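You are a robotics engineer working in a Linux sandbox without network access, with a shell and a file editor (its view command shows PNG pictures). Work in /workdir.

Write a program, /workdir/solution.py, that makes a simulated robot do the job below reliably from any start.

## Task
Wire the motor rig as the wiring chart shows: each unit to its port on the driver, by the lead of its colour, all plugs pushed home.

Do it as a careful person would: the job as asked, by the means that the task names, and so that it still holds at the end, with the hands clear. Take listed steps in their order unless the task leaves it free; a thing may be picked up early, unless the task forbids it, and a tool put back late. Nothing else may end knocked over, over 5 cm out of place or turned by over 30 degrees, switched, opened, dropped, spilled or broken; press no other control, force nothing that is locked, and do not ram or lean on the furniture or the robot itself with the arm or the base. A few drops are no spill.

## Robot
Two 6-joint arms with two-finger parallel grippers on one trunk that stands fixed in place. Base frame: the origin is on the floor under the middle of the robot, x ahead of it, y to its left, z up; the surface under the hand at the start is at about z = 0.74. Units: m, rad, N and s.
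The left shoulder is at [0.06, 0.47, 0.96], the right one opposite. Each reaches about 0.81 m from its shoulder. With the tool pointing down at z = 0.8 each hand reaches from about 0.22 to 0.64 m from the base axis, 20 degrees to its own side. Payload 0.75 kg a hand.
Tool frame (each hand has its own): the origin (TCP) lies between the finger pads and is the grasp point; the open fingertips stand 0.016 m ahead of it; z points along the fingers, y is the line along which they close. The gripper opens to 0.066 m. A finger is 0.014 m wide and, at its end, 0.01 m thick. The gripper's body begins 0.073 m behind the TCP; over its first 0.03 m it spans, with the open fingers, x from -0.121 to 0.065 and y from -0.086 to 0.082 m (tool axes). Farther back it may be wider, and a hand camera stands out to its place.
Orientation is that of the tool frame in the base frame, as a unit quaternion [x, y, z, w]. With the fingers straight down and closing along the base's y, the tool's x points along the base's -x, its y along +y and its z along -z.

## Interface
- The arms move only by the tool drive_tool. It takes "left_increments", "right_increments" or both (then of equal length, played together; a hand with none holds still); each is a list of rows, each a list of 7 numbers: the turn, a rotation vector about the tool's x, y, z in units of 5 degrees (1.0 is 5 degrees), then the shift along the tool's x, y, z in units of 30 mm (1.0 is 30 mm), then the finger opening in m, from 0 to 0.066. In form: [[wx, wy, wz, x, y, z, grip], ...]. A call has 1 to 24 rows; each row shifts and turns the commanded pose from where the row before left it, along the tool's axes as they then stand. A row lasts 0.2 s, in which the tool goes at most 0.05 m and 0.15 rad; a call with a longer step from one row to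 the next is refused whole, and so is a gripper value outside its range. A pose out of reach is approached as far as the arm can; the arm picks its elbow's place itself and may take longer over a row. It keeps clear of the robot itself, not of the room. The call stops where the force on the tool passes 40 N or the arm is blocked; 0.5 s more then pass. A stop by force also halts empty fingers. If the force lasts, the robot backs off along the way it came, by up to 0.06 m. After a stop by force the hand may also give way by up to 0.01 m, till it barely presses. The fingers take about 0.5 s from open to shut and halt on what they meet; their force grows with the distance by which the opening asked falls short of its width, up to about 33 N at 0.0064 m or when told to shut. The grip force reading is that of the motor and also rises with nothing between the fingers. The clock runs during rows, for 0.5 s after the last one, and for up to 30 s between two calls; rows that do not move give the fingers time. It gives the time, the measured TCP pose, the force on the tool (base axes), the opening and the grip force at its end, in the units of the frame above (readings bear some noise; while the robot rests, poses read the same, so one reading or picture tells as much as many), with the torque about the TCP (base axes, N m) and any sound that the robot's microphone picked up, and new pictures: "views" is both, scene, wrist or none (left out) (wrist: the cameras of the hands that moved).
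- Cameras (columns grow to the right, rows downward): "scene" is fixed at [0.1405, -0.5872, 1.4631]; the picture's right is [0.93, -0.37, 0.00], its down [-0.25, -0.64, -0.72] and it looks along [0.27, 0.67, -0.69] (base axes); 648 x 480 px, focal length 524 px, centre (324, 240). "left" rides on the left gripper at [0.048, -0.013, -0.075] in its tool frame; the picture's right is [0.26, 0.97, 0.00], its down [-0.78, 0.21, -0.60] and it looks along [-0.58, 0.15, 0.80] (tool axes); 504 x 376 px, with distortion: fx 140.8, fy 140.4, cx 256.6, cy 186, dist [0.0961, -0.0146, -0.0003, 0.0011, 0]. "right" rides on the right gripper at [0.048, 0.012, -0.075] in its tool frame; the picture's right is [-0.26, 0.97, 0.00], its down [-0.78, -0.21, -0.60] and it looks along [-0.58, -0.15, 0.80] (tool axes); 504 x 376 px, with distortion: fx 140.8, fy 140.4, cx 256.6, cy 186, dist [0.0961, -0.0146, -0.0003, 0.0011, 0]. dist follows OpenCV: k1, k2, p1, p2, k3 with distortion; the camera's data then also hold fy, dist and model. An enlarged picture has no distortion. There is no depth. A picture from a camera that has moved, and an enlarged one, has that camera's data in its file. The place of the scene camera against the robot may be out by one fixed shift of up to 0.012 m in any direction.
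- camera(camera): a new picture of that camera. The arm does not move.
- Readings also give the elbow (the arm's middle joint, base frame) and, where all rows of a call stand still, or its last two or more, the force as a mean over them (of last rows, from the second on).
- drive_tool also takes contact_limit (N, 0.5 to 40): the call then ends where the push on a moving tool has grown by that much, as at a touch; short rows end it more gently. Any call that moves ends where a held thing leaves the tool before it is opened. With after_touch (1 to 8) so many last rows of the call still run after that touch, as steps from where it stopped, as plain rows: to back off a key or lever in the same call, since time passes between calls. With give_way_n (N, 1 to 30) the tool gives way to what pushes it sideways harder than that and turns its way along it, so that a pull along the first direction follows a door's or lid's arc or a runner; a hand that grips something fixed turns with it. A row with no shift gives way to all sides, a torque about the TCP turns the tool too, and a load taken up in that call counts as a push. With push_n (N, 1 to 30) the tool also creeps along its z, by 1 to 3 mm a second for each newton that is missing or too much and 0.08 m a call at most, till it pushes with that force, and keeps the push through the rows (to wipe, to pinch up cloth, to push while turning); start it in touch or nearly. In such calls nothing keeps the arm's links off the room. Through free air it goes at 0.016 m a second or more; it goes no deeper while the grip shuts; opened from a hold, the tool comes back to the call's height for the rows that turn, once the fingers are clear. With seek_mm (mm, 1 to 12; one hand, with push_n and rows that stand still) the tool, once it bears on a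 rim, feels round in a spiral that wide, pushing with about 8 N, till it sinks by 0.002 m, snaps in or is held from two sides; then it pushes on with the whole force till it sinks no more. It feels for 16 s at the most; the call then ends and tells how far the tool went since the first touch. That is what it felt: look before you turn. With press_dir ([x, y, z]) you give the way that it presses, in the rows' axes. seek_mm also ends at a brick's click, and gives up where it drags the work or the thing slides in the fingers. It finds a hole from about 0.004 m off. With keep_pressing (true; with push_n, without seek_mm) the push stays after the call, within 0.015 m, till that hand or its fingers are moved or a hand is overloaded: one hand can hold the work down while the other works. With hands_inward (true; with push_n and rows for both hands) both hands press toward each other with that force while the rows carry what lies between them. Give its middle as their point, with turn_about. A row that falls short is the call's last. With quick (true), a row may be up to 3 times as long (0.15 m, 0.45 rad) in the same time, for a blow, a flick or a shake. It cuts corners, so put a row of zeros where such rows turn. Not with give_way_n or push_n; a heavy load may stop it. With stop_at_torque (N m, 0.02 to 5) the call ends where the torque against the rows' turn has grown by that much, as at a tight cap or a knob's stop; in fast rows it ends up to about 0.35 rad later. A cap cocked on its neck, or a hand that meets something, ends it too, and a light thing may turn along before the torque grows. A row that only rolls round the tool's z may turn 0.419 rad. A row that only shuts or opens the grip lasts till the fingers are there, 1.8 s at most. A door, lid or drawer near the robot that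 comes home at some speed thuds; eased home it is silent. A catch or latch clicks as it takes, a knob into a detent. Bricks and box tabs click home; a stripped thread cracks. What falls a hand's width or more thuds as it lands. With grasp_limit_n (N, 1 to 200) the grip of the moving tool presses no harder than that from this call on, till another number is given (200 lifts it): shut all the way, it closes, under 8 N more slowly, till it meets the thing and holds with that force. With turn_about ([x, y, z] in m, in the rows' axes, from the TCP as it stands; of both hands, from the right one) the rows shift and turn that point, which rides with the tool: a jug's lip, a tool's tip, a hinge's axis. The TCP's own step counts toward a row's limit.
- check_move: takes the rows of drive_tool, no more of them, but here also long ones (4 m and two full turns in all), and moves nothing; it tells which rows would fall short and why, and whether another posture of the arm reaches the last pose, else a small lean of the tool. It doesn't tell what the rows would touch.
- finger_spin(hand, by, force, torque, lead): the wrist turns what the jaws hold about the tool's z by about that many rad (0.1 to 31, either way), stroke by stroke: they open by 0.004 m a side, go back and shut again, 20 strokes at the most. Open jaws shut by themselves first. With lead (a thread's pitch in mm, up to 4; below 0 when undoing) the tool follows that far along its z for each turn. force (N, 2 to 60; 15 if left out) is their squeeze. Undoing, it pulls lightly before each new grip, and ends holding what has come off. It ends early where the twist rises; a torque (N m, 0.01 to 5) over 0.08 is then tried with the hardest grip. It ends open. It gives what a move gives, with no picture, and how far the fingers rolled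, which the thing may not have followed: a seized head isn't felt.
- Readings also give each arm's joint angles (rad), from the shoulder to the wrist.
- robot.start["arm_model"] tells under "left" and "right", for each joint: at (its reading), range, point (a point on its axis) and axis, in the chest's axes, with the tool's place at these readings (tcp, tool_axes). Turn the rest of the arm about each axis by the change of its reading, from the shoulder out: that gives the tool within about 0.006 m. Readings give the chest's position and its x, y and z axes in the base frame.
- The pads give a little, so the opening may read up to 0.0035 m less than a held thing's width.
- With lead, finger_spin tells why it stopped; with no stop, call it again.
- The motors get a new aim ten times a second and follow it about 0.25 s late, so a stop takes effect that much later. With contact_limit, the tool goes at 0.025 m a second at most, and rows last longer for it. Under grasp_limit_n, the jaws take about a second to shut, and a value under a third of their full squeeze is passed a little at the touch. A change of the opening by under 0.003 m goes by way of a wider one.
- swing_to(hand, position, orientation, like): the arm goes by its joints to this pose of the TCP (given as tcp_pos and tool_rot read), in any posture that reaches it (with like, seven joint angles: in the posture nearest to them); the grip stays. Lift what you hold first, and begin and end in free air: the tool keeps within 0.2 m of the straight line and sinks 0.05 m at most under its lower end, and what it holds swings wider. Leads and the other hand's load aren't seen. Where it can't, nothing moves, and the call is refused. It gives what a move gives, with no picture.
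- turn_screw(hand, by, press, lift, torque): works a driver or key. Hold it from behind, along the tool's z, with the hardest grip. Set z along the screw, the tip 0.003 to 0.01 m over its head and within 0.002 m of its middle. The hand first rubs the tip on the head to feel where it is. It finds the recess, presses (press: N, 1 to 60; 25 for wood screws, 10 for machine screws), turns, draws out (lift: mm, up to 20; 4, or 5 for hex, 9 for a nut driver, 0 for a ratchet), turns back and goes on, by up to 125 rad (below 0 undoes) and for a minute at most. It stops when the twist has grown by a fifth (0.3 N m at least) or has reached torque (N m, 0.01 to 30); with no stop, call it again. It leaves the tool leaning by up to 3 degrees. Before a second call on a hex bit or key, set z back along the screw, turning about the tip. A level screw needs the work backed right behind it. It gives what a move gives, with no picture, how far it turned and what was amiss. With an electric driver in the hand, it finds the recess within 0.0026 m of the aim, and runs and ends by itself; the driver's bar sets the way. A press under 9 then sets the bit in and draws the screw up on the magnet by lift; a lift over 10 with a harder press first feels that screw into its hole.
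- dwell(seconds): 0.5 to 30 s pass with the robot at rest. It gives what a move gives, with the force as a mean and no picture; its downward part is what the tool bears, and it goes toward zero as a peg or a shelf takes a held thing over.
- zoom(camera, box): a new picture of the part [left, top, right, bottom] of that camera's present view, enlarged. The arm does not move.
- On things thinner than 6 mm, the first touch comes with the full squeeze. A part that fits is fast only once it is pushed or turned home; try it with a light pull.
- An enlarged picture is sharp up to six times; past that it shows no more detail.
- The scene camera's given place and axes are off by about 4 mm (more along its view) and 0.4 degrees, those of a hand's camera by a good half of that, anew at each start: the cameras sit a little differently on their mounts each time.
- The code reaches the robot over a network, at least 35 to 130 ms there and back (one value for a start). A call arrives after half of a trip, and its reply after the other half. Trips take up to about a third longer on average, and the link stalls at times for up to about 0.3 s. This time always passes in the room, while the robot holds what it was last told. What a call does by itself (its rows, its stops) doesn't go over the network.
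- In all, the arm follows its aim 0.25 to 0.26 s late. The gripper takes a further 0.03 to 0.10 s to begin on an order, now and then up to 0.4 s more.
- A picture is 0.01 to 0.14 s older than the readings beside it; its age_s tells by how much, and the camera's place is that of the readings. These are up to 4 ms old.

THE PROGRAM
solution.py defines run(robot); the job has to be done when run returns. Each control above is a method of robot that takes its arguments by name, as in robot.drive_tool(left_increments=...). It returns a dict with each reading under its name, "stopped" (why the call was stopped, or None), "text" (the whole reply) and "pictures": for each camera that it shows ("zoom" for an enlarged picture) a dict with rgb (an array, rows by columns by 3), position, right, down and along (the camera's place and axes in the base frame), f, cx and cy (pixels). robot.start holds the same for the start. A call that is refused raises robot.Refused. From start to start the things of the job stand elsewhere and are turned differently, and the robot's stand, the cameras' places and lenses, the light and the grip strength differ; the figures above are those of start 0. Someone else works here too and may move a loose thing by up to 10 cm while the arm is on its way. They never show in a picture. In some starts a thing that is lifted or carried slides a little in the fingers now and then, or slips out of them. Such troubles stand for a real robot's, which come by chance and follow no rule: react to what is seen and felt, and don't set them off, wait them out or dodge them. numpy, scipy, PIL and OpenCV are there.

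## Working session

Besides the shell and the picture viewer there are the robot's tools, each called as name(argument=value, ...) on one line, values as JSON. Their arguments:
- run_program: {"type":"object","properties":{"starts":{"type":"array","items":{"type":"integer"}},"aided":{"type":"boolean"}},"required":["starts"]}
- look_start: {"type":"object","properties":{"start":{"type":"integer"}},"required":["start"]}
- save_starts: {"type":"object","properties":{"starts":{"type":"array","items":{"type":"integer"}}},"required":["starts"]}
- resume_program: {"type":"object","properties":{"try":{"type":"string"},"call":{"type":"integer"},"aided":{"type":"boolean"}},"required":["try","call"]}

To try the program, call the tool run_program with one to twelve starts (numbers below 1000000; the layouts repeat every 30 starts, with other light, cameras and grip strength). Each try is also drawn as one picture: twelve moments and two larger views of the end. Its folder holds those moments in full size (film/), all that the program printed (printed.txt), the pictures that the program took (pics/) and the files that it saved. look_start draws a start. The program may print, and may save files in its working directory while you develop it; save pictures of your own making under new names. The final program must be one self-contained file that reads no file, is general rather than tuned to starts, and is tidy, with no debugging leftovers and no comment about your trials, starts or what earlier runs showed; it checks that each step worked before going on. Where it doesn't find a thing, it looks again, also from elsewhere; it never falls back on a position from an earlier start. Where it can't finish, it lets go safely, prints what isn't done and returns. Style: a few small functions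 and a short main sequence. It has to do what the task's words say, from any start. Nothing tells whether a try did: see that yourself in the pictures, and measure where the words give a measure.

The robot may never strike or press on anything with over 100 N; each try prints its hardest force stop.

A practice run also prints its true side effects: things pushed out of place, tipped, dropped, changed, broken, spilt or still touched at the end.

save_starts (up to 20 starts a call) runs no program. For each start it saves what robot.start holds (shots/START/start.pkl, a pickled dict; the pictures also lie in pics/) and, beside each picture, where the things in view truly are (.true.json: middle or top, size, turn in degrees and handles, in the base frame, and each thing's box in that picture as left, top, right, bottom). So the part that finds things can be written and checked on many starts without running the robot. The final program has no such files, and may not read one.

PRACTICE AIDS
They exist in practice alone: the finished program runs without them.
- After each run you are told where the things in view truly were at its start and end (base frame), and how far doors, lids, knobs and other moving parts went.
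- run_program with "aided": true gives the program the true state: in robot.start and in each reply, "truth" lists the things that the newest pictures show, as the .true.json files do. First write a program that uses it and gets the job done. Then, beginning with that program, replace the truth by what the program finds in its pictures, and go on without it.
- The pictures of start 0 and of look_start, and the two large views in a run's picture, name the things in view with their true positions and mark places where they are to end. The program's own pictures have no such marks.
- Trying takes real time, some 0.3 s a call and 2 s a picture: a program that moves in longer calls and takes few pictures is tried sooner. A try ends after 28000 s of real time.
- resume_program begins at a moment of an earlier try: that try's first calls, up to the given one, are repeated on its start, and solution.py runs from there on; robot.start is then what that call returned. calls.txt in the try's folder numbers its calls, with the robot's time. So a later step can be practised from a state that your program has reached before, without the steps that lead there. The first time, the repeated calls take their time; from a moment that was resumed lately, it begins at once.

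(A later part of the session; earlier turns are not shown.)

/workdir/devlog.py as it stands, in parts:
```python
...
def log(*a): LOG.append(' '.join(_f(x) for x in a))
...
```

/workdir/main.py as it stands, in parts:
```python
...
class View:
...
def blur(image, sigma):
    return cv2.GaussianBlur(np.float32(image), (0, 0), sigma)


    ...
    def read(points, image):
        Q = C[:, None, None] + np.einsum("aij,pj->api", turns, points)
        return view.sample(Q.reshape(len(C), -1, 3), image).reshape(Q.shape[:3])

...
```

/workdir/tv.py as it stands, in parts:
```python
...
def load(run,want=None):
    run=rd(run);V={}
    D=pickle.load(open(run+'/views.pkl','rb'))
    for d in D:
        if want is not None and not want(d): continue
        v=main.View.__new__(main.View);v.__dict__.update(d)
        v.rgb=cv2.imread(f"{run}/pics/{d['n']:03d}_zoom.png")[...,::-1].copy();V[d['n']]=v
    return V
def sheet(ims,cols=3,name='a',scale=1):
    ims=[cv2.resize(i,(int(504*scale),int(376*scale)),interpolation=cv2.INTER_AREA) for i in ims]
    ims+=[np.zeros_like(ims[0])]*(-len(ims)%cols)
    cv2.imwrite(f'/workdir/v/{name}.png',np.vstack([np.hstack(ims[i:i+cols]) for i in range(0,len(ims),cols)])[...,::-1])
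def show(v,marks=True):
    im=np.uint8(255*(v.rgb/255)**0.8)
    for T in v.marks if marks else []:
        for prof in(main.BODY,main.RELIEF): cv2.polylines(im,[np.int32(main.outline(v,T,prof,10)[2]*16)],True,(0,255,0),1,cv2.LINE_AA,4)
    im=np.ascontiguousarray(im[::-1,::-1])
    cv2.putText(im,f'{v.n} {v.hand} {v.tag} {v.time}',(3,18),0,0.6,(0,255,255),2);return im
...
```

```bash
cd /workdir && sed -n 900,1400p main.py; cat devlog.py; cat tv.py; cat build.py
```

```text
        self.loose[colour] = [P for P in self.loose[colour] if P is not seen]
        tilt, yaw = np.arccos(min(1, -T[2, 2])), np.arctan2(-T[0, 1], T[1, 1])
        grip = take(hand, colour, seen, grasp_pose(seen, tilt, yaw + heading(seen) - heading(plug)))
        hand.move(shifted(hand.tool(), 0.075 * Z), 0.02, rest=2)
        return in_hand(hand, colour, grip)

    def check(self, hand, name):
        """Looks at a socket from just above it. Gives how far its plug stands out, or None."""
        look_at_face(hand, name)
        return standing_out(hand.look(seat(name) + lattice((-40, 25), (-30, 30))), self.wanted[name], name)

    def step(self):
        way = self.plan()
        if not way:
            return self.sweep()
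        hand, colour, plug, T, name = way
        try:
            grip = self.pick(hand, colour, plug, T)
            if name:
                insert(hand, colour, grip, name)
                if self.check(hand, name) is not None:
                    self.wired.append(name)
            else:
                spot = self.handover(hand, grip, colour, plug)
                put_down(hand, grip, *spot[1:])
        except Setback as setback:
            log("SETBACK", setback)  #D
            self.failed[colour] = self.failed.get(colour, 0) + 1
            let_go(hand)
        self.survey(hand, np.mean([P[1, 3] for P in self.loose[colour]] or [hand.tool()[1, 3] if not name else plug[1, 3]]))


def find_rig(hand):
    """Finds the rig by the word on the driver, then settles the arm's model from nearer."""
    hand.go(pose(leaning(45 * DEG), [-0.15, 0.04 + 0.08 * hand.side, 0.24]), 0.02)
    view = hand.look(lattice((-110, 110), (-270, 350), [40]))
    score, found = find_driver(view)
    ray = carry(found, DRIVER_WORD) - view.T[:3, 3]
    hand.fix[12:14] += (view.T[:3, 3] + ray * (TOP_Z - view.T[2, 3]) / ray[2] - DRIVER_WORD)[:2]
    view.T = inv(found) @ view.T
    log("rig", hand.name, round(score, 2))  #D
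    if not hand.register(view, (0.012, 0.012, 0.005, 0.002), 5):
        return False
    for tilt, x, y, z in ((45, -0.12, 0.07, 0.16), (25, -0.07, 0.12, 0.13)):
        y = hand.middle() + y * hand.side
        hand.go(pose(leaning(tilt * DEG), [x, y, z]))
        for side in (1, -1):
            hand.register(hand.look(y * Y + lattice([0], (-30 * side, 170 * side), (0, 80))))
    log("rig", hand.name, hand.fix[12:].round(4), dg(hand.fix[:6]), mm(hand.fix[6:9]), dg(hand.fix[9:12]))  #D
    return True


CHART = {"BATTERY": "red", "1": "red", "BASE": "yellow", "3": "yellow", "ELBOW": "blue", "2": "blue",
         "WRIST": "orange", "5": "orange", "GRIP": "white", "4": "white", "LAMP": "green", "6": "green"}


def run(robot):
    robot = DEV.begin(robot)  #D
    job = DEV.resume(robot)  #D
    if not job:  #D
      hands = [Hand(robot, "left"), Hand(robot, "right")]
      for hand in hands:
        hand.park()
      for hand in hands:
        find_rig(hand)
        hand.park()
      job = Job(hands, CHART)
      job.sweep()
    for _ in range(30):
        DEV.checkpoint(job)  #D
        if len(job.wired) == len(job.wanted):
            break
        job.step()
    for hand in job.hands:
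        hand.park()
    print("wired:", job.wired)
run = DEV.wrap(run)  #D
import numpy as np, pickle, traceback, os, time, copy, sys
LOG=[]
def _f(x):
    if isinstance(x,(np.floating,float)): return '%.4g'%x
    return str(x)
def log(*a): LOG.append(' '.join(_f(x) for x in a))
def mm(v): return np.round(1000*np.asarray(v,float),1).tolist()
def dg(v): return np.round(np.degrees(np.asarray(v,float)),1).tolist()
def desc(T): return '%s yaw %s pitch %s'%(mm(T[:3,3]),dg(np.arctan2(T[1,0],T[0,0])),dg(np.arcsin(T[2,0])))
class Proxy:
    def __init__(s,robot): s._r=robot; s.start=robot.start; s.n=0; s.Refused=robot.Refused
    def __getattr__(s,k):
        f=getattr(s._r,k)
        def g(**kw):
            r=f(**kw); s.n+=1; s.last=r
            for l in r.get('text','').split('\n'):
                if 'ound' in l or 'heard' in l: log('    TEXT',l)
            return r
        return g
class Dev:
    def __init__(s): s.views=[];s.moves=[];s.points={}
    def begin(s,robot):
        s.__init__();LOG.clear();s.robot=Proxy(robot);s.t0=time.time();s.c0=time.process_time();return s.robot
    def resume(s,robot):
        if robot.start['time_s']>1 and os.path.exists('/workdir/resume.txt'):
            d,n=open('/workdir/resume.txt').read().split()
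            st=pickle.load(open(d+'/points.pkl','rb'))[int(n)]
            g=s.globals
            job=g['Job'].__new__(g['Job']);job.__dict__.update(st['job']);job.hands=[]
            for h in st['hands']:
                H=g['Hand'].__new__(g['Hand']);H.__dict__.update(h);H.robot=robot;H.lens=dict(H.lens,rgb=np.zeros((376,504,1),np.uint8));job.hands.append(H)
            robot.n=int(n);s.base=int(n)
            return job
    def checkpoint(s,job):
        log('== call',s.robot.n,'t',max(h.time for h in job.hands),'real',round(time.time()-s.t0),'cpu',round(time.process_time()-s.c0),'wired',' '.join(job.wired))
        hs=[{k:v for k,v in h.__dict__.items() if k!='robot'} for h in job.hands]
        for h in hs: h['lens']={k:v for k,v in h['lens'].items() if k!='rgb'}
        s.points[s.robot.n]=copy.deepcopy(dict(job={k:v for k,v in job.__dict__.items() if k!='hands'},hands=hs))
    def view(s,hand,v):
        v.marks=[];v.n=s.robot.n;v.hand=hand.name;v.tag=sys._getframe(2).f_code.co_name;v.toolT=hand.tool(v.q);v.time=hand.time;s.views.append(v)
        log('    look',v.n,v.tag,round(v.f))
    def mark(s,v,T): v.marks.append(T)
    def move(s,h,start,q,speed,touching,push,rest,n):
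        s.moves.append(dict(hand=h.name,start=start,goal=q,q=h.q,lead=h.lead(),speed=speed,touching=touching,push=push,rest=rest,n=n,tau=-h.chain(h.q)[1].T@np.r_[h.force,h.moment],fr=h.friction.copy(),tag=sys._getframe(2).f_code.co_name))
    def wrap(s,main):
        s.globals=main.__globals__
        def run(robot):
            try: main(robot)
            except Exception:
                log(traceback.format_exc());print(traceback.format_exc()[-600:])
            finally:
                log('== end call',s.robot.n,'real',round(time.time()-s.t0),'cpu',round(time.process_time()-s.c0))
                open('log.txt','w').write('\n'.join(LOG)+'\n')
                pickle.dump([{k:x for k,x in v.__dict__.items() if k!='rgb'} for v in s.views],open('views.pkl','wb'))
                pickle.dump(s.moves,open('moves.pkl','wb'));pickle.dump(s.points,open('points.pkl','wb'))
                print('real',round(time.time()-s.t0),'setbacks',sum(l.startswith('SETBACK') for l in LOG))
        return run
DEV=Dev()
import sys,pickle,cv2,numpy as np,glob,os
sys.path.insert(0,'/workdir')
import main
def rd(r): return r if '/' in r else sorted(glob.glob(f'/workdir/runs/{r}*'))[-1]
def load(run,want=None):
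    run=rd(run);V={}
    D=pickle.load(open(run+'/views.pkl','rb'))
    for d in D:
        if want is not None and not want(d): continue
        v=main.View.__new__(main.View);v.__dict__.update(d)
        v.rgb=cv2.imread(f"{run}/pics/{d['n']:03d}_zoom.png")[...,::-1].copy();V[d['n']]=v
    return V
def sheet(ims,cols=3,name='a',scale=1):
    ims=[cv2.resize(i,(int(504*scale),int(376*scale)),interpolation=cv2.INTER_AREA) for i in ims]
    ims+=[np.zeros_like(ims[0])]*(-len(ims)%cols)
    cv2.imwrite(f'/workdir/v/{name}.png',np.vstack([np.hstack(ims[i:i+cols]) for i in range(0,len(ims),cols)])[...,::-1])
def show(v,marks=True):
    im=np.uint8(255*(v.rgb/255)**0.8)
    for T in v.marks if marks else []:
        for prof in(main.BODY,main.RELIEF): cv2.polylines(im,[np.int32(main.outline(v,T,prof,10)[2]*16)],True,(0,255,0),1,cv2.LINE_AA,4)
    im=np.ascontiguousarray(im[::-1,::-1])
    cv2.putText(im,f'{v.n} {v.hand} {v.tag} {v.time}',(3,18),0,0.6,(0,255,255),2);return im
if __name__=='__main__':
    V=load(sys.argv[1],lambda d:eval(sys.argv[2],{},d))
    sheet([show(v) for v in V.values()][:36],int(sys.argv[3]) if len(sys.argv)>3 else 3,scale=float(sys.argv[4]) if len(sys.argv)>4 else 1)
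import sys
s=open('/workdir/main.py').read()
if len(sys.argv)>1 and sys.argv[1]=='final':
    s=''.join(l for l in s.splitlines(True) if not l.rstrip().endswith('#D'))
else:
    s=s.replace('from devlog import',"import sys; sys.path.insert(0,'/workdir')\nfrom devlog import")
open('/workdir/solution.py','w').write(s)
```

```bash
cd /workdir; cat t_fr.py; grep -n "PLAN\|SETBACK\|== call\|STOPPED\|seated\|lined" runs/013_start0/log.txt | cut -c1-170 | head -150
```

```text
import pickle,sys,glob,tv
from main import *
np.set_printoptions(linewidth=170,suppress=True,precision=1)
M=pickle.load(open(tv.rd(sys.argv[1])+'/moves.pkl','rb'))
class R: start=pickle.load(open('shots/0/start.pkl','rb'))
for nm in('left','right'):
    H=Hand(R,nm);D=[m for m in M if m['hand']==nm]
    L=np.array([m['lead'] for m in D]);Tq=np.array([m['tau'] for m in D]);Q=np.array([m['q'] for m in D]);S=np.array([m['speed'] for m in D])
    ok=np.array([m['rest']>0 for m in D])&(Q[:,4]>0.4)
    print(nm,len(D),'K',[(round(np.polyfit(L[ok,j],Tq[ok,j],1)[0]),round(np.corrcoef(L[ok,j],Tq[ok,j])[0,1],2)) for j in range(6)])
    free=np.array([not m['touching'] and m['rest']>0 for m in D])
    rho=np.array([norm((H.chain(q)[0][:3,3]-H.chain(q)[0][:3,2]*0.2-H.points[1])[:2]) for q in Q])
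    dq=np.array([m['q']-m['start'] for m in D]);rest=np.array([m['rest'] for m in D])
    for j in range(6):
        for sg in(-1,1):
            out=[]
            for lo,hi in((0.2,0.4),(0.4,0.47),(0.47,0.53),(0.53,0.57),(0.57,0.62)):
                k=free&(S[:,j]*sg>0.003)&(dq[:,j]*sg>0.002)&(rho>lo)&(rho<hi)&(Q[:,4]>0.3)
                out.append('%6.1f±%3.1f(%3d)'%(1000*L[k,j].mean(),1000*L[k,j].std(),k.sum()) if k.sum()>1 else ' '*15)
            print(j,'%+d'%sg,' '.join(out))
79:== call 29 t 51.3 real 78 cpu 17 wired 
80:PLAN 2 left red [-104.5, 206.5, 6.0] yaw -6.7 pitch 0.4 tilt 25 twist 0 crowd 0 -> BATTERY
109:  lined up BATTERY [-2.7, -1.4, -0.4]
116:  lined up BATTERY [-2.9, -1.3, -0.6]
123:  lined up BATTERY [-4.1, -0.4, -0.7]
141:  seated red BATTERY [-13.6, 309.7, 43.5] yaw 0.8 pitch 1.9 1 1
152:== call 72 t 96 real 167 cpu 21 wired BATTERY
153:PLAN 1.8 left red [-104.8, 161.9, 6.0] yaw -46.5 pitch 0.4 tilt 18 twist -0 crowd 0 -> 1
179:  lined up 1 [-2.9, 0.5, -1.0]
186:  lined up 1 [-3.4, -1.2, -0.1]
193:  lined up 1 [-3.6, -0.1, -0.4]
211:  seated red 1 [-13.3, 100.0, 43.7] yaw -0.1 pitch 1.3 1 1
222:== call 115 t 142.9 real 260 cpu 27 wired BATTERY 1
223:PLAN 2 right orange [-128.4, -274.7, 6.0] yaw 15.2 pitch 0.7 tilt 25 twist 0 crowd 0 -> WRIST
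252:  lined up WRIST [-3.6, 1.0, -0.6]
259:  lined up WRIST [-4.0, -0.6, -0.5]
277:  seated orange WRIST [-13.4, -170.0, 44.0] yaw -0.2 pitch 0.0 1 0.96
288:== call 154 t 187.4 real 338 cpu 31 wired BATTERY 1 WRIST
289:PLAN 1.5 right orange [-110.4, -231.6, 6.0] yaw -100.8 pitch 0.5 tilt 25 twist 0 crowd 0 -> 5
315:  lined up 5 [-2.7, -1.2, -0.8]
322:  lined up 5 [-3.7, -0.6, -0.6]
340:  seated orange 5 [-13.6, -59.7, 44.2] yaw -0.3 pitch -0.9 1 0.91
351:== call 192 t 229.6 real 416 cpu 35 wired BATTERY 1 WRIST 5
352:PLAN 2.1 right green [-181.1, -153.1, 5.8] yaw -4.7 pitch -0.3 tilt 25 twist 0 crowd 0.01 -> LAMP
379:  lined up LAMP [-5.1, 1.1, -1.4]
386:  lined up LAMP [-4.7, 0.9, -0.6]
393:  lined up LAMP [-4.5, 1.4, -1.4]
400:  lined up LAMP [-4.4, 0.7, -0.5]
416:  seated green LAMP [-13.5, -309.7, 44.0] yaw -0.6 pitch -0.0 1 1
426:== call 238 t 275.6 real 499 cpu 39 wired BATTERY 1 WRIST 5 LAMP
427:PLAN 1.5 right green [-166.6, -104.0, 5.9] yaw 78.1 pitch -0.0 tilt 25 twist -0 crowd 0 -> 6
453:  lined up 6 [-2.3, 0.5, -0.5]
471:  seated green 6 [-13.5, -99.9, 43.9] yaw -0.3 pitch 0.7 1 1
482:== call 271 t 314.3 real 564 cpu 42 wired BATTERY 1 WRIST 5 LAMP 6
483:PLAN 2 left yellow [-98.2, -16.7, 6.0] yaw -19.9 pitch 0.0 tilt 25 twist -0 crowd 0 -> BASE
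512:  lined up BASE [-2.8, -0.9, 0.8]
519:  lined up BASE [-4.1, 0.2, 0.4]
537:  seated yellow BASE [-13.4, 239.8, 43.8] yaw 0.7 pitch 0.9 1 1
546:== call 309 t 359.6 real 641 cpu 49 wired BATTERY 1 WRIST 5 LAMP 6 BASE
547:PLAN 1.5 left yellow [-112.7, -35.9, 6.0] yaw -76.1 pitch 0.0 tilt 25 twist -0 crowd 0 -> 3
557:STOPPED stopped in row 4 (left hand): the held thing left the tool; the commanded pose is now the measured one [0.8, 0.3, 1.8]
558:SETBACK the left arm was stopped
568:== call 323 t 381.8 real 666 cpu 51 wired BATTERY 1 WRIST 5 LAMP 6 BASE
569:PLAN 3.5 left yellow [-112.7, -35.7, 5.9] yaw -76.8 pitch 0.0 tilt 25 twist -0 crowd 0 -> 3
595:  lined up 3 [-3.0, 0.4, -1.6]
602:  lined up 3 [-3.4, 0.3, -1.8]
609:  lined up 3 [-3.2, -0.4, -1.7]
616:  lined up 3 [-3.2, 0.5, -2.1]
623:  lined up 3 [-4.0, 0.0, -1.6]
624:SETBACK the pin does not come to rest before socket 3
634:== call 367 t 429.9 real 755 cpu 55 wired BATTERY 1 WRIST 5 LAMP 6 BASE
635:PLAN 3.8 left white [-70.4, 103.5, 5.9] yaw -14.6 pitch -0.0 tilt 31 twist 0 crowd 0.07 -> 4
650:SETBACK the white plug is not seen in the fingers
661:== call 381 t 449.3 real 793 cpu 59 wired BATTERY 1 WRIST 5 LAMP 6 BASE
662:PLAN 3 left blue [-54.6, 278.3, 6.0] yaw 29.4 pitch -0.6 tilt 25 twist -0 crowd 0.07 -> ELBOW
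690:  lined up ELBOW [-3.9, -0.6, -0.4]
708:  seated blue ELBOW [-13.5, 170.2, 43.8] yaw -0.5 pitch 1.0 1 1
716:== call 413 t 484.1 real 872 cpu 64 wired BATTERY 1 WRIST 5 LAMP 6 BASE ELBOW
717:PLAN 1.6 left blue [-71.2, 319.1, 5.9] yaw 26.2 pitch -0.6 tilt 25 twist -0 crowd 0.01 -> 2
743:  lined up 2 [-4.0, 1.7, -2.1]
750:  lined up 2 [-3.4, 0.8, -1.3]
757:  lined up 2 [-3.6, 1.1, -0.6]
764:  lined up 2 [-4.4, 1.2, -2.4]
771:  lined up 2 [-4.5, 1.6, -2.4]
772:SETBACK the pin does not come to rest before socket 2
782:== call 457 t 530 real 967 cpu 68 wired BATTERY 1 WRIST 5 LAMP 6 BASE ELBOW
783:PLAN 5.5 left yellow [-32.9, 25.9, 6.0] yaw -47.4 pitch -0.1 tilt 25 twist -0 crowd 0 -> 3
810:  lined up 3 [-2.9, 0.3, -0.9]
817:  lined up 3 [-3.0, 0.2, -0.7]
837:  seated yellow 3 [-13.1, 20.3, 44.0] yaw -0.9 pitch 0.1 0.99 0.94
845:== call 496 t 574.8 real 1030 cpu 75 wired BATTERY 1 WRIST 5 LAMP 6 BASE ELBOW 3
846:PLAN 7.1 left white [-71.0, 87.0, 6.0] yaw -35.4 pitch -0.0 tilt 31 twist 0 crowd 0.16 -> 4
861:SETBACK the white plug is not seen in the fingers
871:== call 510 t 593.8 real 1056 cpu 78 wired BATTERY 1 WRIST 5 LAMP 6 BASE ELBOW 3
872:PLAN 9.4 left white [-83.4, 59.2, 6.0] yaw -20.0 pitch -0.3 tilt 31 twist -0.1 crowd 0.1 -> 4
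898:SETBACK the white plug is not seen in the fingers
909:== call 532 t 620.5 real 1101 cpu 84 wired BATTERY 1 WRIST 5 LAMP 6 BASE ELBOW 3
910:PLAN 9.3 left blue [-47.3, 85.1, 6.0] yaw -35.7 pitch -0.6 tilt 31 twist 25.2 crowd 0.29 -> 2
922:STOPPED stopped in row 4 (left hand): the held thing left the tool; the commanded pose is now the measured one [-0.6, 0.9, 1.7]
923:SETBACK the left arm was stopped
934:== call 546 t 638.1 real 1134 cpu 86 wired BATTERY 1 WRIST 5 LAMP 6 BASE ELBOW 3
935:PLAN 9.1 left blue [-46.3, 72.0, 6.0] yaw -32.8 pitch -0.1 tilt 31 twist 25 crowd 0.14 -> 2
946:STOPPED stopped in row 4 (left hand): the held thing left the tool; the commanded pose is now the measured one [-0.8, -0.2, 1.9]
947:SETBACK the left arm was stopped
957:== call 559 t 654.8 real 1163 cpu 89 wired BATTERY 1 WRIST 5 LAMP 6 BASE ELBOW 3
958:PLAN 11.1 left white [-36.2, -19.2, 6.0] yaw -38.9 pitch -0.1 tilt 31 twist 25 crowd 0 -> 4
985:  lined up 4 [-4.1, 1.1, -4.7]
992:  lined up 4 [-3.8, 0.0, -3.7]
999:  lined up 4 [-3.3, 0.4, -6.5]
1006:  lined up 4 [-4.7, 1.3, -5.6]
1013:  lined up 4 [-4.7, 2.0, -4.3]
1014:SETBACK the pin does not come to rest before socket 4
1024:== call 603 t 703.4 real 1266 cpu 97 wired BATTERY 1 WRIST 5 LAMP 6 BASE ELBOW 3
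1025:PLAN 13.8 left white [-23.0, -21.0, 5.9] yaw -23.5 pitch -1.2 tilt 31 twist 0 crowd 0 -> 4
1052:  lined up 4 [-4.0, 1.9, -8.3]
1059:  lined up 4 [-3.8, 2.0, -3.2]
1066:  lined up 4 [-3.5, 1.9, -6.5]
1073:  lined up 4 [-3.1, 0.6, -5.1]
1080:  lined up 4 [-3.6, 1.9, -6.5]
1081:SETBACK the pin does not come to rest before socket 4
1093:== call 647 t 751.4 real 1381 cpu 104 wired BATTERY 1 WRIST 5 LAMP 6 BASE ELBOW 3
1094:PLAN 13.6 right white [-25.3, -22.8, 5.9] yaw -22.8 pitch -0.8 tilt 31 twist 25.2 crowd 0 -> GRIP
1122:  lined up GRIP [-4.7, 1.4, -1.7]
1129:  lined up GRIP [-5.3, 1.4, -0.7]
1136:  lined up GRIP [-4.3, 0.1, -1.5]
1143:  lined up GRIP [-4.6, 0.2, -1.5]
1150:  lined up GRIP [-3.2, -0.6, -0.9]
1168:  seated white GRIP [-13.1, -240.1, 43.4] yaw 0.3 pitch 2.7 1 1
1176:== call 701 t 807.6 real 1486 cpu 108 wired BATTERY 1 WRIST 5 LAMP 6 BASE ELBOW 3 GRIP
1177:PLAN 11.4 left blue [-42.0, 81.6, 5.9] yaw -38.8 pitch -0.7 tilt 25 twist 25.1 crowd 0.18 -> 2
1188:STOPPED stopped in row 2 (left hand): the held thing left the tool; the commanded pose is now the measured one [0.2, -0.4, 1.6]
1189:SETBACK the left arm was stopped
1198:== call 714 t 827.5 real 1520 cpu 110 wired BATTERY 1 WRIST 5 LAMP 6 BASE ELBOW 3 GRIP
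1199:PLAN 13.4 left blue [-41.9, 80.2, 5.9] yaw -34.9 pitch -0.6 tilt 25 twist 25.1 crowd 0.18 -> 2
1208:SETBACK the fingers do not hold the blue plug alone
1217:== call 726 t 843.3 real 1547 cpu 111 wired BATTERY 1 WRIST 5 LAMP 6 BASE ELBOW 3 GRIP
1218:PLAN 15.5 left blue [-45.2, 81.3, 5.9] yaw -31.7 pitch -0.3 tilt 25 twist 25 crowd 0.18 -> 2
1245:  lined up 2 [-2.7, -0.4, -0.2]
1263:  seated blue 2 [-13.6, 59.7, 43.7] yaw 0.9 pitch 1.3 1 1
1270:== call 759 t 875.7 real 1614 cpu 115 wired BATTERY 1 WRIST 5 LAMP 6 BASE ELBOW 3 GRIP 2
1271:PLAN 20.5 left white [-35.2, 64.2, 5.9] yaw 41.0 pitch -0.9 tilt 31 twist -25.2 crowd 0.3 -> 4
1279:SETBACK the fingers do not hold the white plug alone
1287:== call 771 t 891 real 1638 cpu 116 wired BATTERY 1 WRIST 5 LAMP 6 BASE ELBOW 3 GRIP 2
1288:PLAN 18 left white [-37.0, 59.4, 5.9] yaw 37.4 pitch -0.9 tilt 31 twist -25.2 crowd 0.2 -> 4
1301:SETBACK the white plug is not seen in the fingers
1309:== call 785 t 908.3 real 1671 cpu 119 wired BATTERY 1 WRIST 5 LAMP 6 BASE ELBOW 3 GRIP 2
1310:PLAN 16.4 right white [-65.4, 62.8, 5.9] yaw 58.0 pitch -0.7 tilt 31 twist -0 crowd 0.04 -> 4
1322:SETBACK the white plug is not seen in the fingers
1331:== call 800 t 931.7 real 1713 cpu 122 wired BATTERY 1 WRIST 5 LAMP 6 BASE ELBOW 3 GRIP 2
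1332:PLAN 18.1 right white [-70.1, 62.1, 5.9] yaw 58.5 pitch -0.9 tilt 31 twist -0 crowd 0.02 -> 4
1342:SETBACK the white plug is not seen in the fingers
1351:== call 813 t 951.4 real 1744 cpu 124 wired BATTERY 1 WRIST 5 LAMP 6 BASE ELBOW 3 GRIP 2
1352:PLAN 20 right white [-73.4, 61.8, 5.9] yaw 60.7 pitch -0.9 tilt 31 twist 0 crowd 0.01 -> 4
1365:SETBACK the white plug is not seen in the fingers
1373:== call 827 t 971.1 real 1772 cpu 127 wired BATTERY 1 WRIST 5 LAMP 6 BASE ELBOW 3 GRIP 2
1374:PLAN 23 right white [-87.8, 54.2, 5.9] yaw 76.4 pitch -0.4 tilt 31 twist -0 crowd 0.08 -> 4
1387:SETBACK the white plug is not seen in the fingers
1394:== call 841 t 992 real 1801 cpu 129 wired BATTERY 1 WRIST 5 LAMP 6 BASE ELBOW 3 GRIP 2
1395:PLAN 25.1 right white [-88.9, 46.3, 5.9] yaw 65.3 pitch -0.6 tilt 31 twist -0 crowd 0.09 -> 4
1408:SETBACK the white plug is not seen in the fingers
```

View /workdir/start0/pics/000_scene.png

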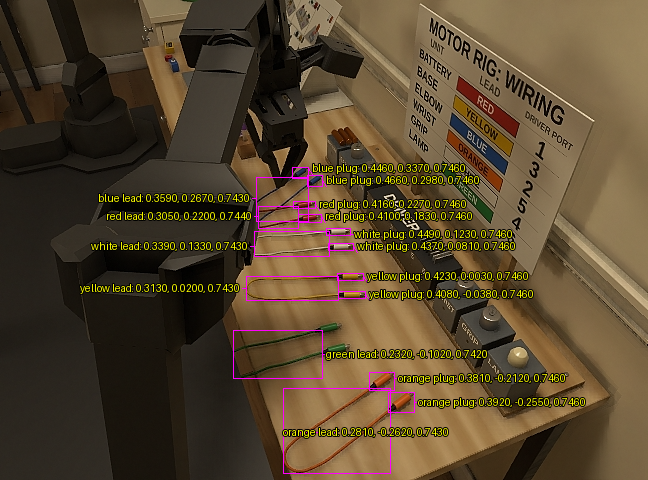

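```bash
cd /workdir && grep -n "in hand" -B1 runs/013_start0/log.txt | grep -A1 "look \(37[0-9]\|50[0-9]\|52[0-9]\|77[0-9]\|78[0-9]\|79[0-9]\|80[0-9]\|81[0-9]\|82[0-9]\|83[0-9]\|84[0-9]\) " | grep -v "^--" | cut -c1-140; python3 tv.py 013 "tag=='in_hand' and (370<n<382 or 496<n<532 or n>771)" 4 0.8
```

```text
645-    look 375 in_hand 779
646:  in hand 0.0103 [1.8, -0.7, 13.2] [1.9, 35.2] 0.8
648-    look 377 in_hand 806
649:  in hand 0.0103 [-29.9, 3.5, 62.3] [-3.7, 10.7] 0.58
856-    look 504 in_hand 799
857:  in hand 0.0108 [1.0, -0.7, 14.2] [1.9, 34.5] 0.75
859-    look 506 in_hand 819
860:  in hand 0.0108 [0.2, -0.8, 12.5] [1.6, 28.0] 0.49
885-    look 520 in_hand 846
886:  in hand 0.0105 [1.2, -1.4, 13.2] [-0.8, 28.2] 0.75
892-    look 524 in_hand 745
893:  in hand 0.0105 [1.2, -1.4, 13.4] [-0.8, 28.2] 0.75
896-    look 527 in_hand 746
897:  in hand 0.0105 [-10.9, 0.6, 26.7] [-3.8, 2.1] 0.54
1296-    look 779 in_hand 819
1297:  in hand 0.0108 [0.5, -1.1, 13.5] [2.5, 29.8] 1
1299-    look 781 in_hand 796
1300:  in hand 0.0107 [-7.2, 0.9, 33.9] [3.2, 9.5] 0.47
1320-    look 795 in_hand 836
1321:  in hand 0.0109 [-5.4, 0.5, 16.5] [-3.2, 47.5] 0.45
1340-    look 808 in_hand 831
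1341:  in hand 0.0105 [-3.7, 1.6, 12.2] [-6.1, 52.8] 0.46
1360-    look 821 in_hand 843
1361:  in hand 0.0109 [1.8, 0.8, 8.0] [-0.7, 32.3] 0.67
1363-    look 823 in_hand 797
1364:  in hand 0.0109 [-12.2, 0.9, 17.2] [-1.1, 46.9] 0.42
1382-    look 835 in_hand 804
1383:  in hand 0.0106 [7.4, 1.0, 7.6] [-0.0, 41.9] 0.86
1385-    look 837 in_hand 742
1386:  in hand 0.0106 [-10.8, -0.8, 25.9] [2.8, 29.4] 0.4
1403-    look 849 in_hand 818
1404:  in hand 0.0105 [7.4, 0.9, 5.2] [-0.0, 39.8] 0.91[ WARN:0@0.282] global loadsave.cpp:275 findDecoder imread_('/workdir/runs/013_start0/pics/504_zoom.png'): can't open/read file: check file path/integrity
Traceback (most recent call last):
  File "/workdir/tv.py", line 24, in <module>
    V=load(sys.argv[1],lambda d:eval(sys.argv[2],{},d))
  File "/workdir/tv.py", line 11, in load
    v.rgb=cv2.imread(f"{run}/pics/{d['n']:03d}_zoom.png")[...,::-1].copy();V[d['n']]=v
          ~~~~~~~~~~~~~~~~~~~~~~~~~~~~~~~~~~~~~~~~~~~~~~~^^^^^^^^^^
TypeError: 'NoneType' object is not subscriptable
```

View /workdir/v/a.png

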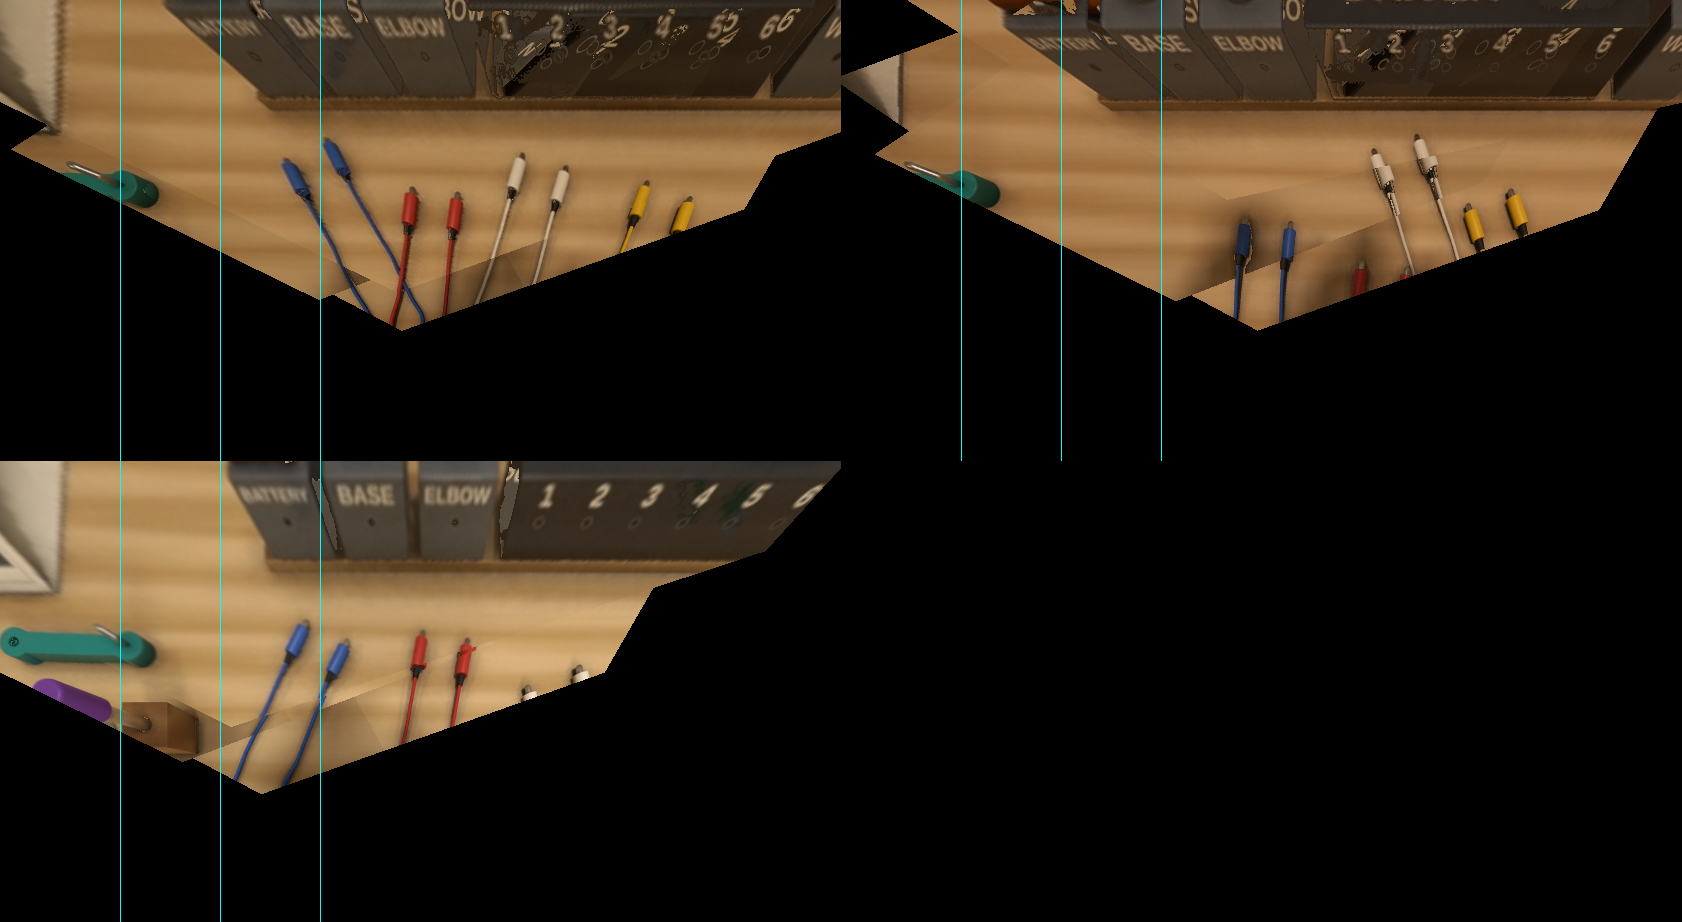

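```bash
cd /workdir && ls runs/013_start0 runs/013_start0/pics | head -30; ls runs/013_start0/pics/*.png | wc -l; ls runs/013_start0/pics/*.png | tr '\n' ' ' | sed 's#runs/013_start0/pics/##g' | cut -c1-3000; du -sh runs/013_start0; df -h /workdir | tail -1
```

```text
runs/013_start0:
calls.txt
film
film.png
log.txt
moves.pkl
pics
points.pkl
printed.txt
solution.py
views.pkl

runs/013_start0/pics:
000_left.json
000_left.png
000_right.json
000_right.png
000_scene.json
000_scene.png
005_zoom.json
005_zoom.png
007_zoom.json
007_zoom.png
008_zoom.json
008_zoom.png
011_zoom.json
011_zoom.png
012_zoom.json
012_zoom.png
016_zoom.json
254
000_left.png 000_right.png 000_scene.png 005_zoom.png 007_zoom.png 008_zoom.png 011_zoom.png 012_zoom.png 016_zoom.png 019_zoom.png 020_zoom.png 022_zoom.png 023_zoom.png 027_zoom.png 030_zoom.png 034_zoom.png 036_zoom.png 041_zoom.png 047_zoom.png 050_zoom.png 052_zoom.png 053_zoom.png 054_zoom.png 058_zoom.png 063_zoom.png 069_zoom.png 082_zoom.png 083_zoom.png 084_zoom.png 087_zoom.png 091_zoom.png 097_zoom.png 099_zoom.png 101_zoom.png 102_zoom.png 103_zoom.png 107_zoom.png 113_zoom.png 118_zoom.png 131_zoom.png 132_zoom.png 133_zoom.png 137_zoom.png 142_zoom.png 147_zoom.png 150_zoom.png 152_zoom.png 153_zoom.png 154_zoom.png 157_zoom.png 163_zoom.png 175_zoom.png 176_zoom.png 177_zoom.png 181_zoom.png 184_zoom.png 190_zoom.png 192_zoom.png 194_zoom.png 195_zoom.png 196_zoom.png 199_zoom.png 205_zoom.png 217_zoom.png 218_zoom.png 219_zoom.png 222_zoom.png 226_zoom.png 231_zoom.png 233_zoom.png 235_zoom.png 236_zoom.png 237_zoom.png 241_zoom.png 246_zoom.png 251_zoom.png 257_zoom.png 267_zoom.png 268_zoom.png 269_zoom.png 272_zoom.png 275_zoom.png 280_zoom.png 282_zoom.png 285_zoom.png 286_zoom.png 287_zoom.png 290_zoom.png 302_zoom.png 303_zoom.png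 304_zoom.png 307_zoom.png 311_zoom.png 317_zoom.png 319_zoom.png 321_zoom.png 322_zoom.png 323_zoom.png 326_zoom.png 331_zoom.png 343_zoom.png 344_zoom.png 345_zoom.png 347_zoom.png 351_zoom.png 356_zoom.png 362_zoom.png 366_zoom.png 371_zoom.png 373_zoom.png 375_zoom.png 376_zoom.png 377_zoom.png 380_zoom.png 386_zoom.png 391_zoom.png 396_zoom.png 401_zoom.png 408_zoom.png 412_zoom.png 417_zoom.png 419_zoom.png 423_zoom.png 427_zoom.png 432_zoom.png 434_zoom.png 436_zoom.png 437_zoom.png 438_zoom.png 441_zoom.png 453_zoom.png 454_zoom.png 455_zoom.png 457_zoom.png 460_zoom.png 465_zoom.png 467_zoom.png 469_zoom.png 470_zoom.png 471_zoom.png 474_zoom.png 480_zoom.png 485_zoom.png 490_zoom.png 495_zoom.png 503_zoom.png 506_zoom.png 511_zoom.png 513_zoom.png 515_zoom.png 516_zoom.png 517_zoom.png 520_zoom.png 525_zoom.png 538_zoom.png 539_zoom.png 540_zoom.png 543_zoom.png 546_zoom.png 551_zoom.png 553_zoom.png 558_zoom.png 561_zoom.png 566_zoom.png 568_zoom.png 570_zoom.png 571_zoom.png 572_zoom.png 575_zoom.png 581_zoom.png 584_zoom.png 589_zoom.png 595_zoom.png 598_zoom.png 603_zoom.png 609_zoom.png 612_zoom.png 617_zoom.png 619_zoom.png 621_zoom.png 622_zoom.png 623_zoom.png 626_zoom.png 631_zoom.png 636_zoom.png 642_zoom.png 647_zoom.png 654_zoom.png 657_zoom.png 662_zoom.png 664_zoom.png 666_zoom.png 667_zoom.png 668_zoom.png 671_zoom.png 677_zoom.png 682_zoom.png 687_zoom.png 692_zoom.png 699_zoom.png 703_zoom.png 709_zoom.png 711_zoom.png 713_zoom.png 714_zoom.png 715_zoom.png 718_zoom.png 723_zoom.png 728_zoom.png 733_zoom.png 738_zoom.png 749_zoom.png 750_zoom.png 751_zoom.png 755_zoom.png 759_zoom.png 768_zoom.png 771_zoom.png 780_zoom.png 783_zoom.png 789_zoom.png 791_zoom.png 793_zoom.png 794_zoom.png 795_zoom.png 798_zoom.png 809_zoom.png 810_zoom.png 811_zoom.png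 814_zoom.png 817_zoom
116M	runs/013_start0
/dev/vda        252G  2.0G   80G   3% /
```

```bash
cd /workdir && head -12 runs/013_start0/calls.txt | cut -c1-150; tail -3 runs/013_start0/calls.txt | cut -c1-150; python3 -c "
import pickle
D=pickle.load(open('runs/013_start0/views.pkl','rb'));print(len(D),[d['n'] for d in D][:40], D[-1]['n'])"; ls runs/013_start0/pics/*zoom.png | wc -l;  ls runs/013_start0/pics/*zoom.png | tail -3; grep -c zoom runs/013_start0/calls.txt
```

```text
1 1.8 s drive_tool
2 4.6 s drive_tool
3 7.8 s drive_tool
4 7.9 s zoom
5 12.8 s drive_tool
6 12.8 s zoom
7 13.6 s zoom
8 16.2 s drive_tool
9 16.3 s zoom
10 16.9 s zoom
11 19.9 s drive_tool
12 23.2 s drive_tool
854 1012.0 s drive_tool
855 1012.0 s zoom
856 1016.0 s drive_tool
251 [4, 6, 7, 9, 10, 13, 15, 16, 18, 19, 22, 24, 27, 29, 33, 38, 40, 42, 43, 44, 47, 52, 57, 68, 69, 70, 72, 75, 80, 82, 84, 85, 86, 89, 94, 99, 110, 111, 112, 115] 855
251
runs/013_start0/pics/907_zoom.png
runs/013_start0/pics/909_zoom.png
runs/013_start0/pics/913_zoom.png
251
```

```bash
cd /workdir && python3 - <<'E'
s=open('tv.py').read()
s=s.replace("""    for d in D:
        if want""","""    F=sorted(glob.glob(run+'/pics/*_zoom.png'),key=lambda f:int(os.path.basename(f).split('_')[0]))[-len(D):]
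    for d,f in zip(D,F):
        if want""").replace("""cv2.imread(f"{run}/pics/{d['n']:03d}_zoom.png")""","cv2.imread(f)")
open('tv.py','w').write(s)
E
python3 tv.py 013 "tag=='in_hand' and (370<n<382 or 496<n<532 or n>771)" 4 0.8
```

```text
(no output)
```

View /workdir/v/a.png

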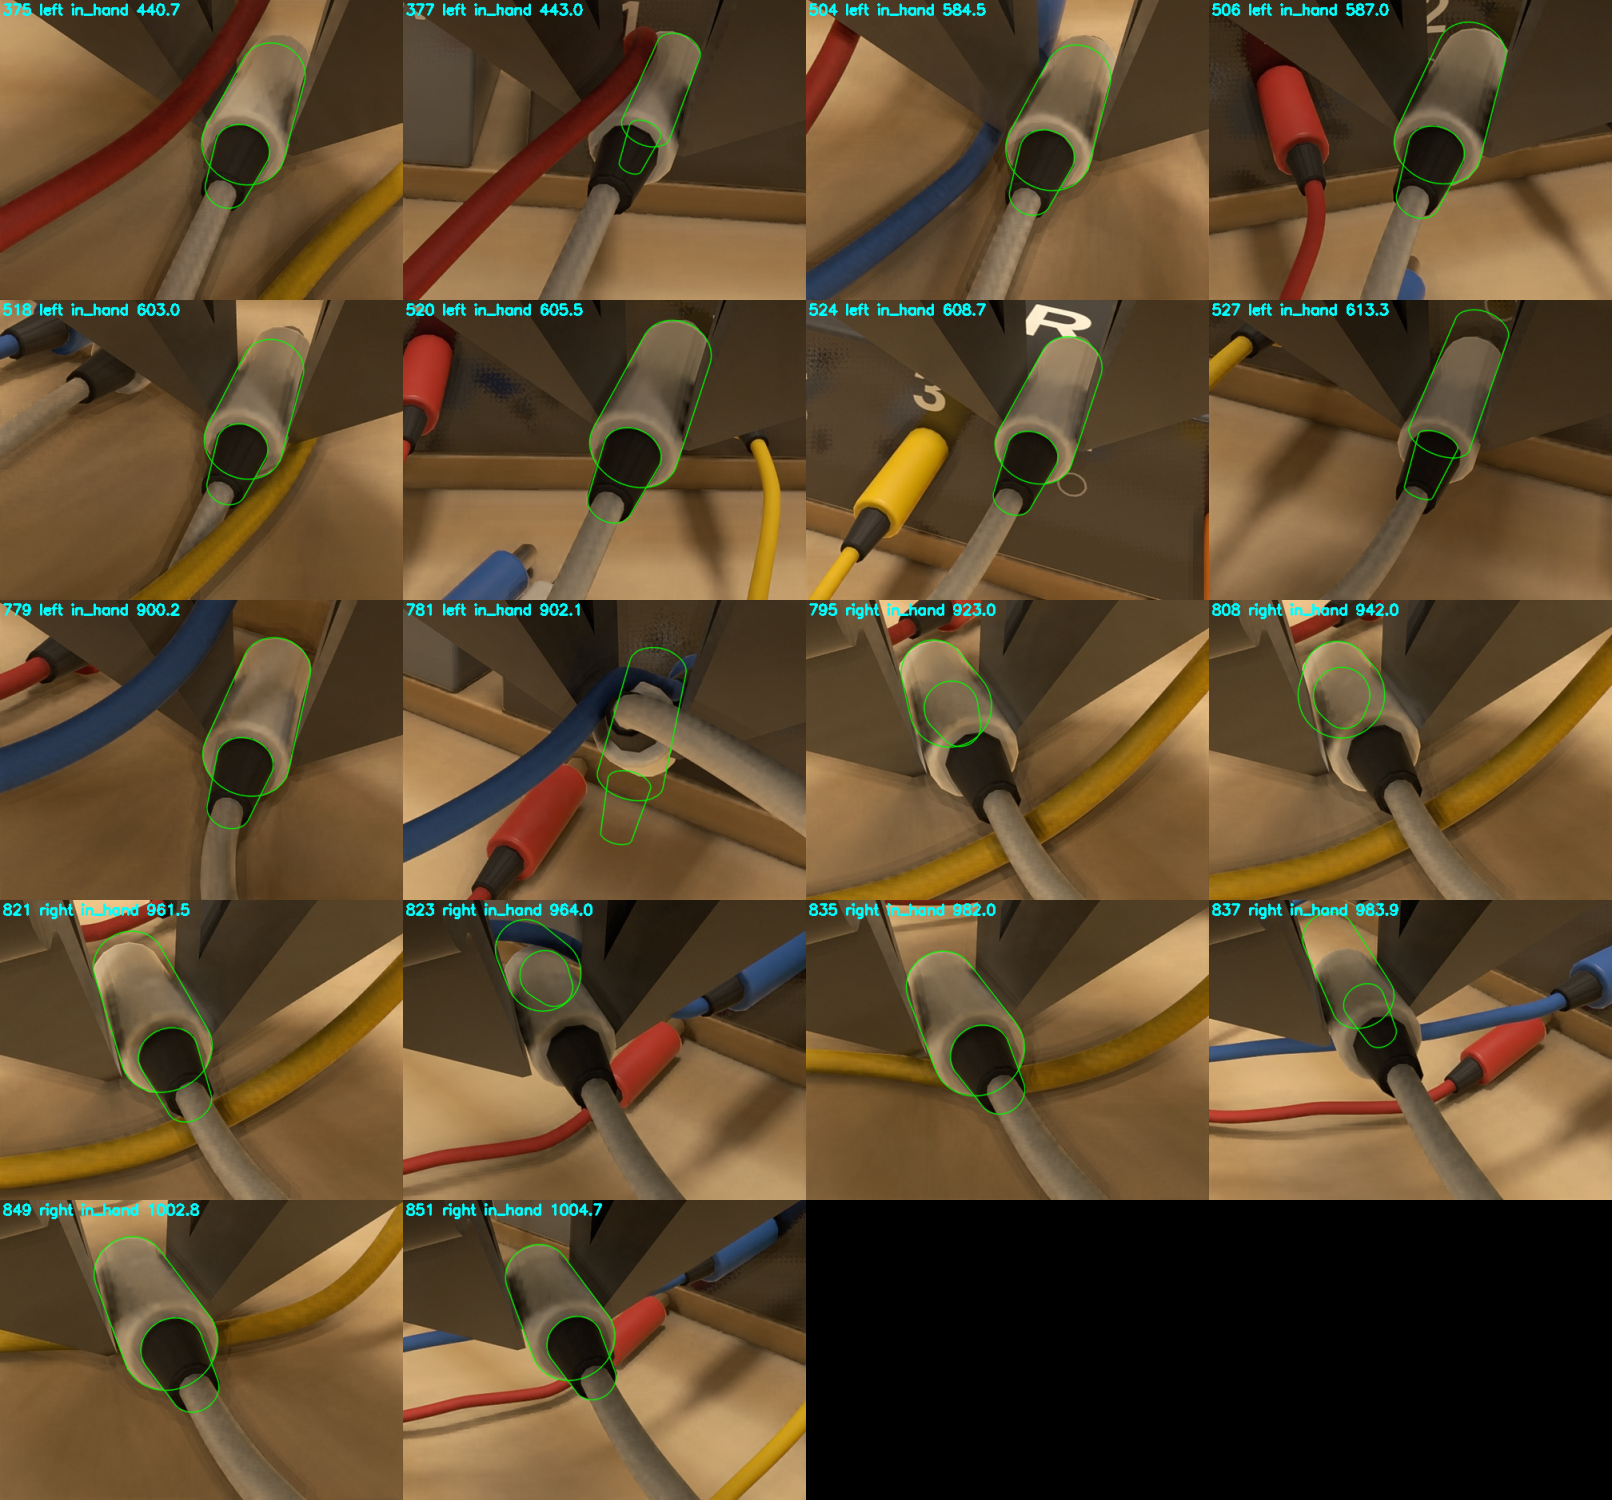

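```bash
cd /workdir && cat > t_white.py <<'E'
import tv,cv2,numpy as np
from main import *
V=tv.load('013',lambda d:d['n'] in(375,506,527,795,823,837))
ims=[]
for v in V.values():
    L=(blur(v.rgb,1.2)+6)/v.wood
    t=np.log(L[...,2]/L[...,0]); b=np.log(L[...,2])
    g=lambda a,lo,hi:np.repeat(np.uint8(255*np.clip((a-lo)/(hi-lo),0,1))[::-1,::-1,None],3,2)
    ims+=[tv.show(v,False),g(t,-0.2,0.6),g(b,-1.5,0.8),g(np.minimum(np.clip((t-0.05)/0.3,0,1.1),np.clip((b+0.75)/0.6,0,1.1)),0,1)]
    print(v.wood)
tv.sheet(ims,4,scale=0.7)
E
python3 t_white.py
```

```text
[173.36273 130.9234   81.30985]
[160.58273  121.24188   75.533264]
[174.46971 131.82701  82.36542]
[175.41855 134.57742  84.17267]
[169.04288 129.63693  80.93406]
[164.78044  126.25278   78.662094]
```

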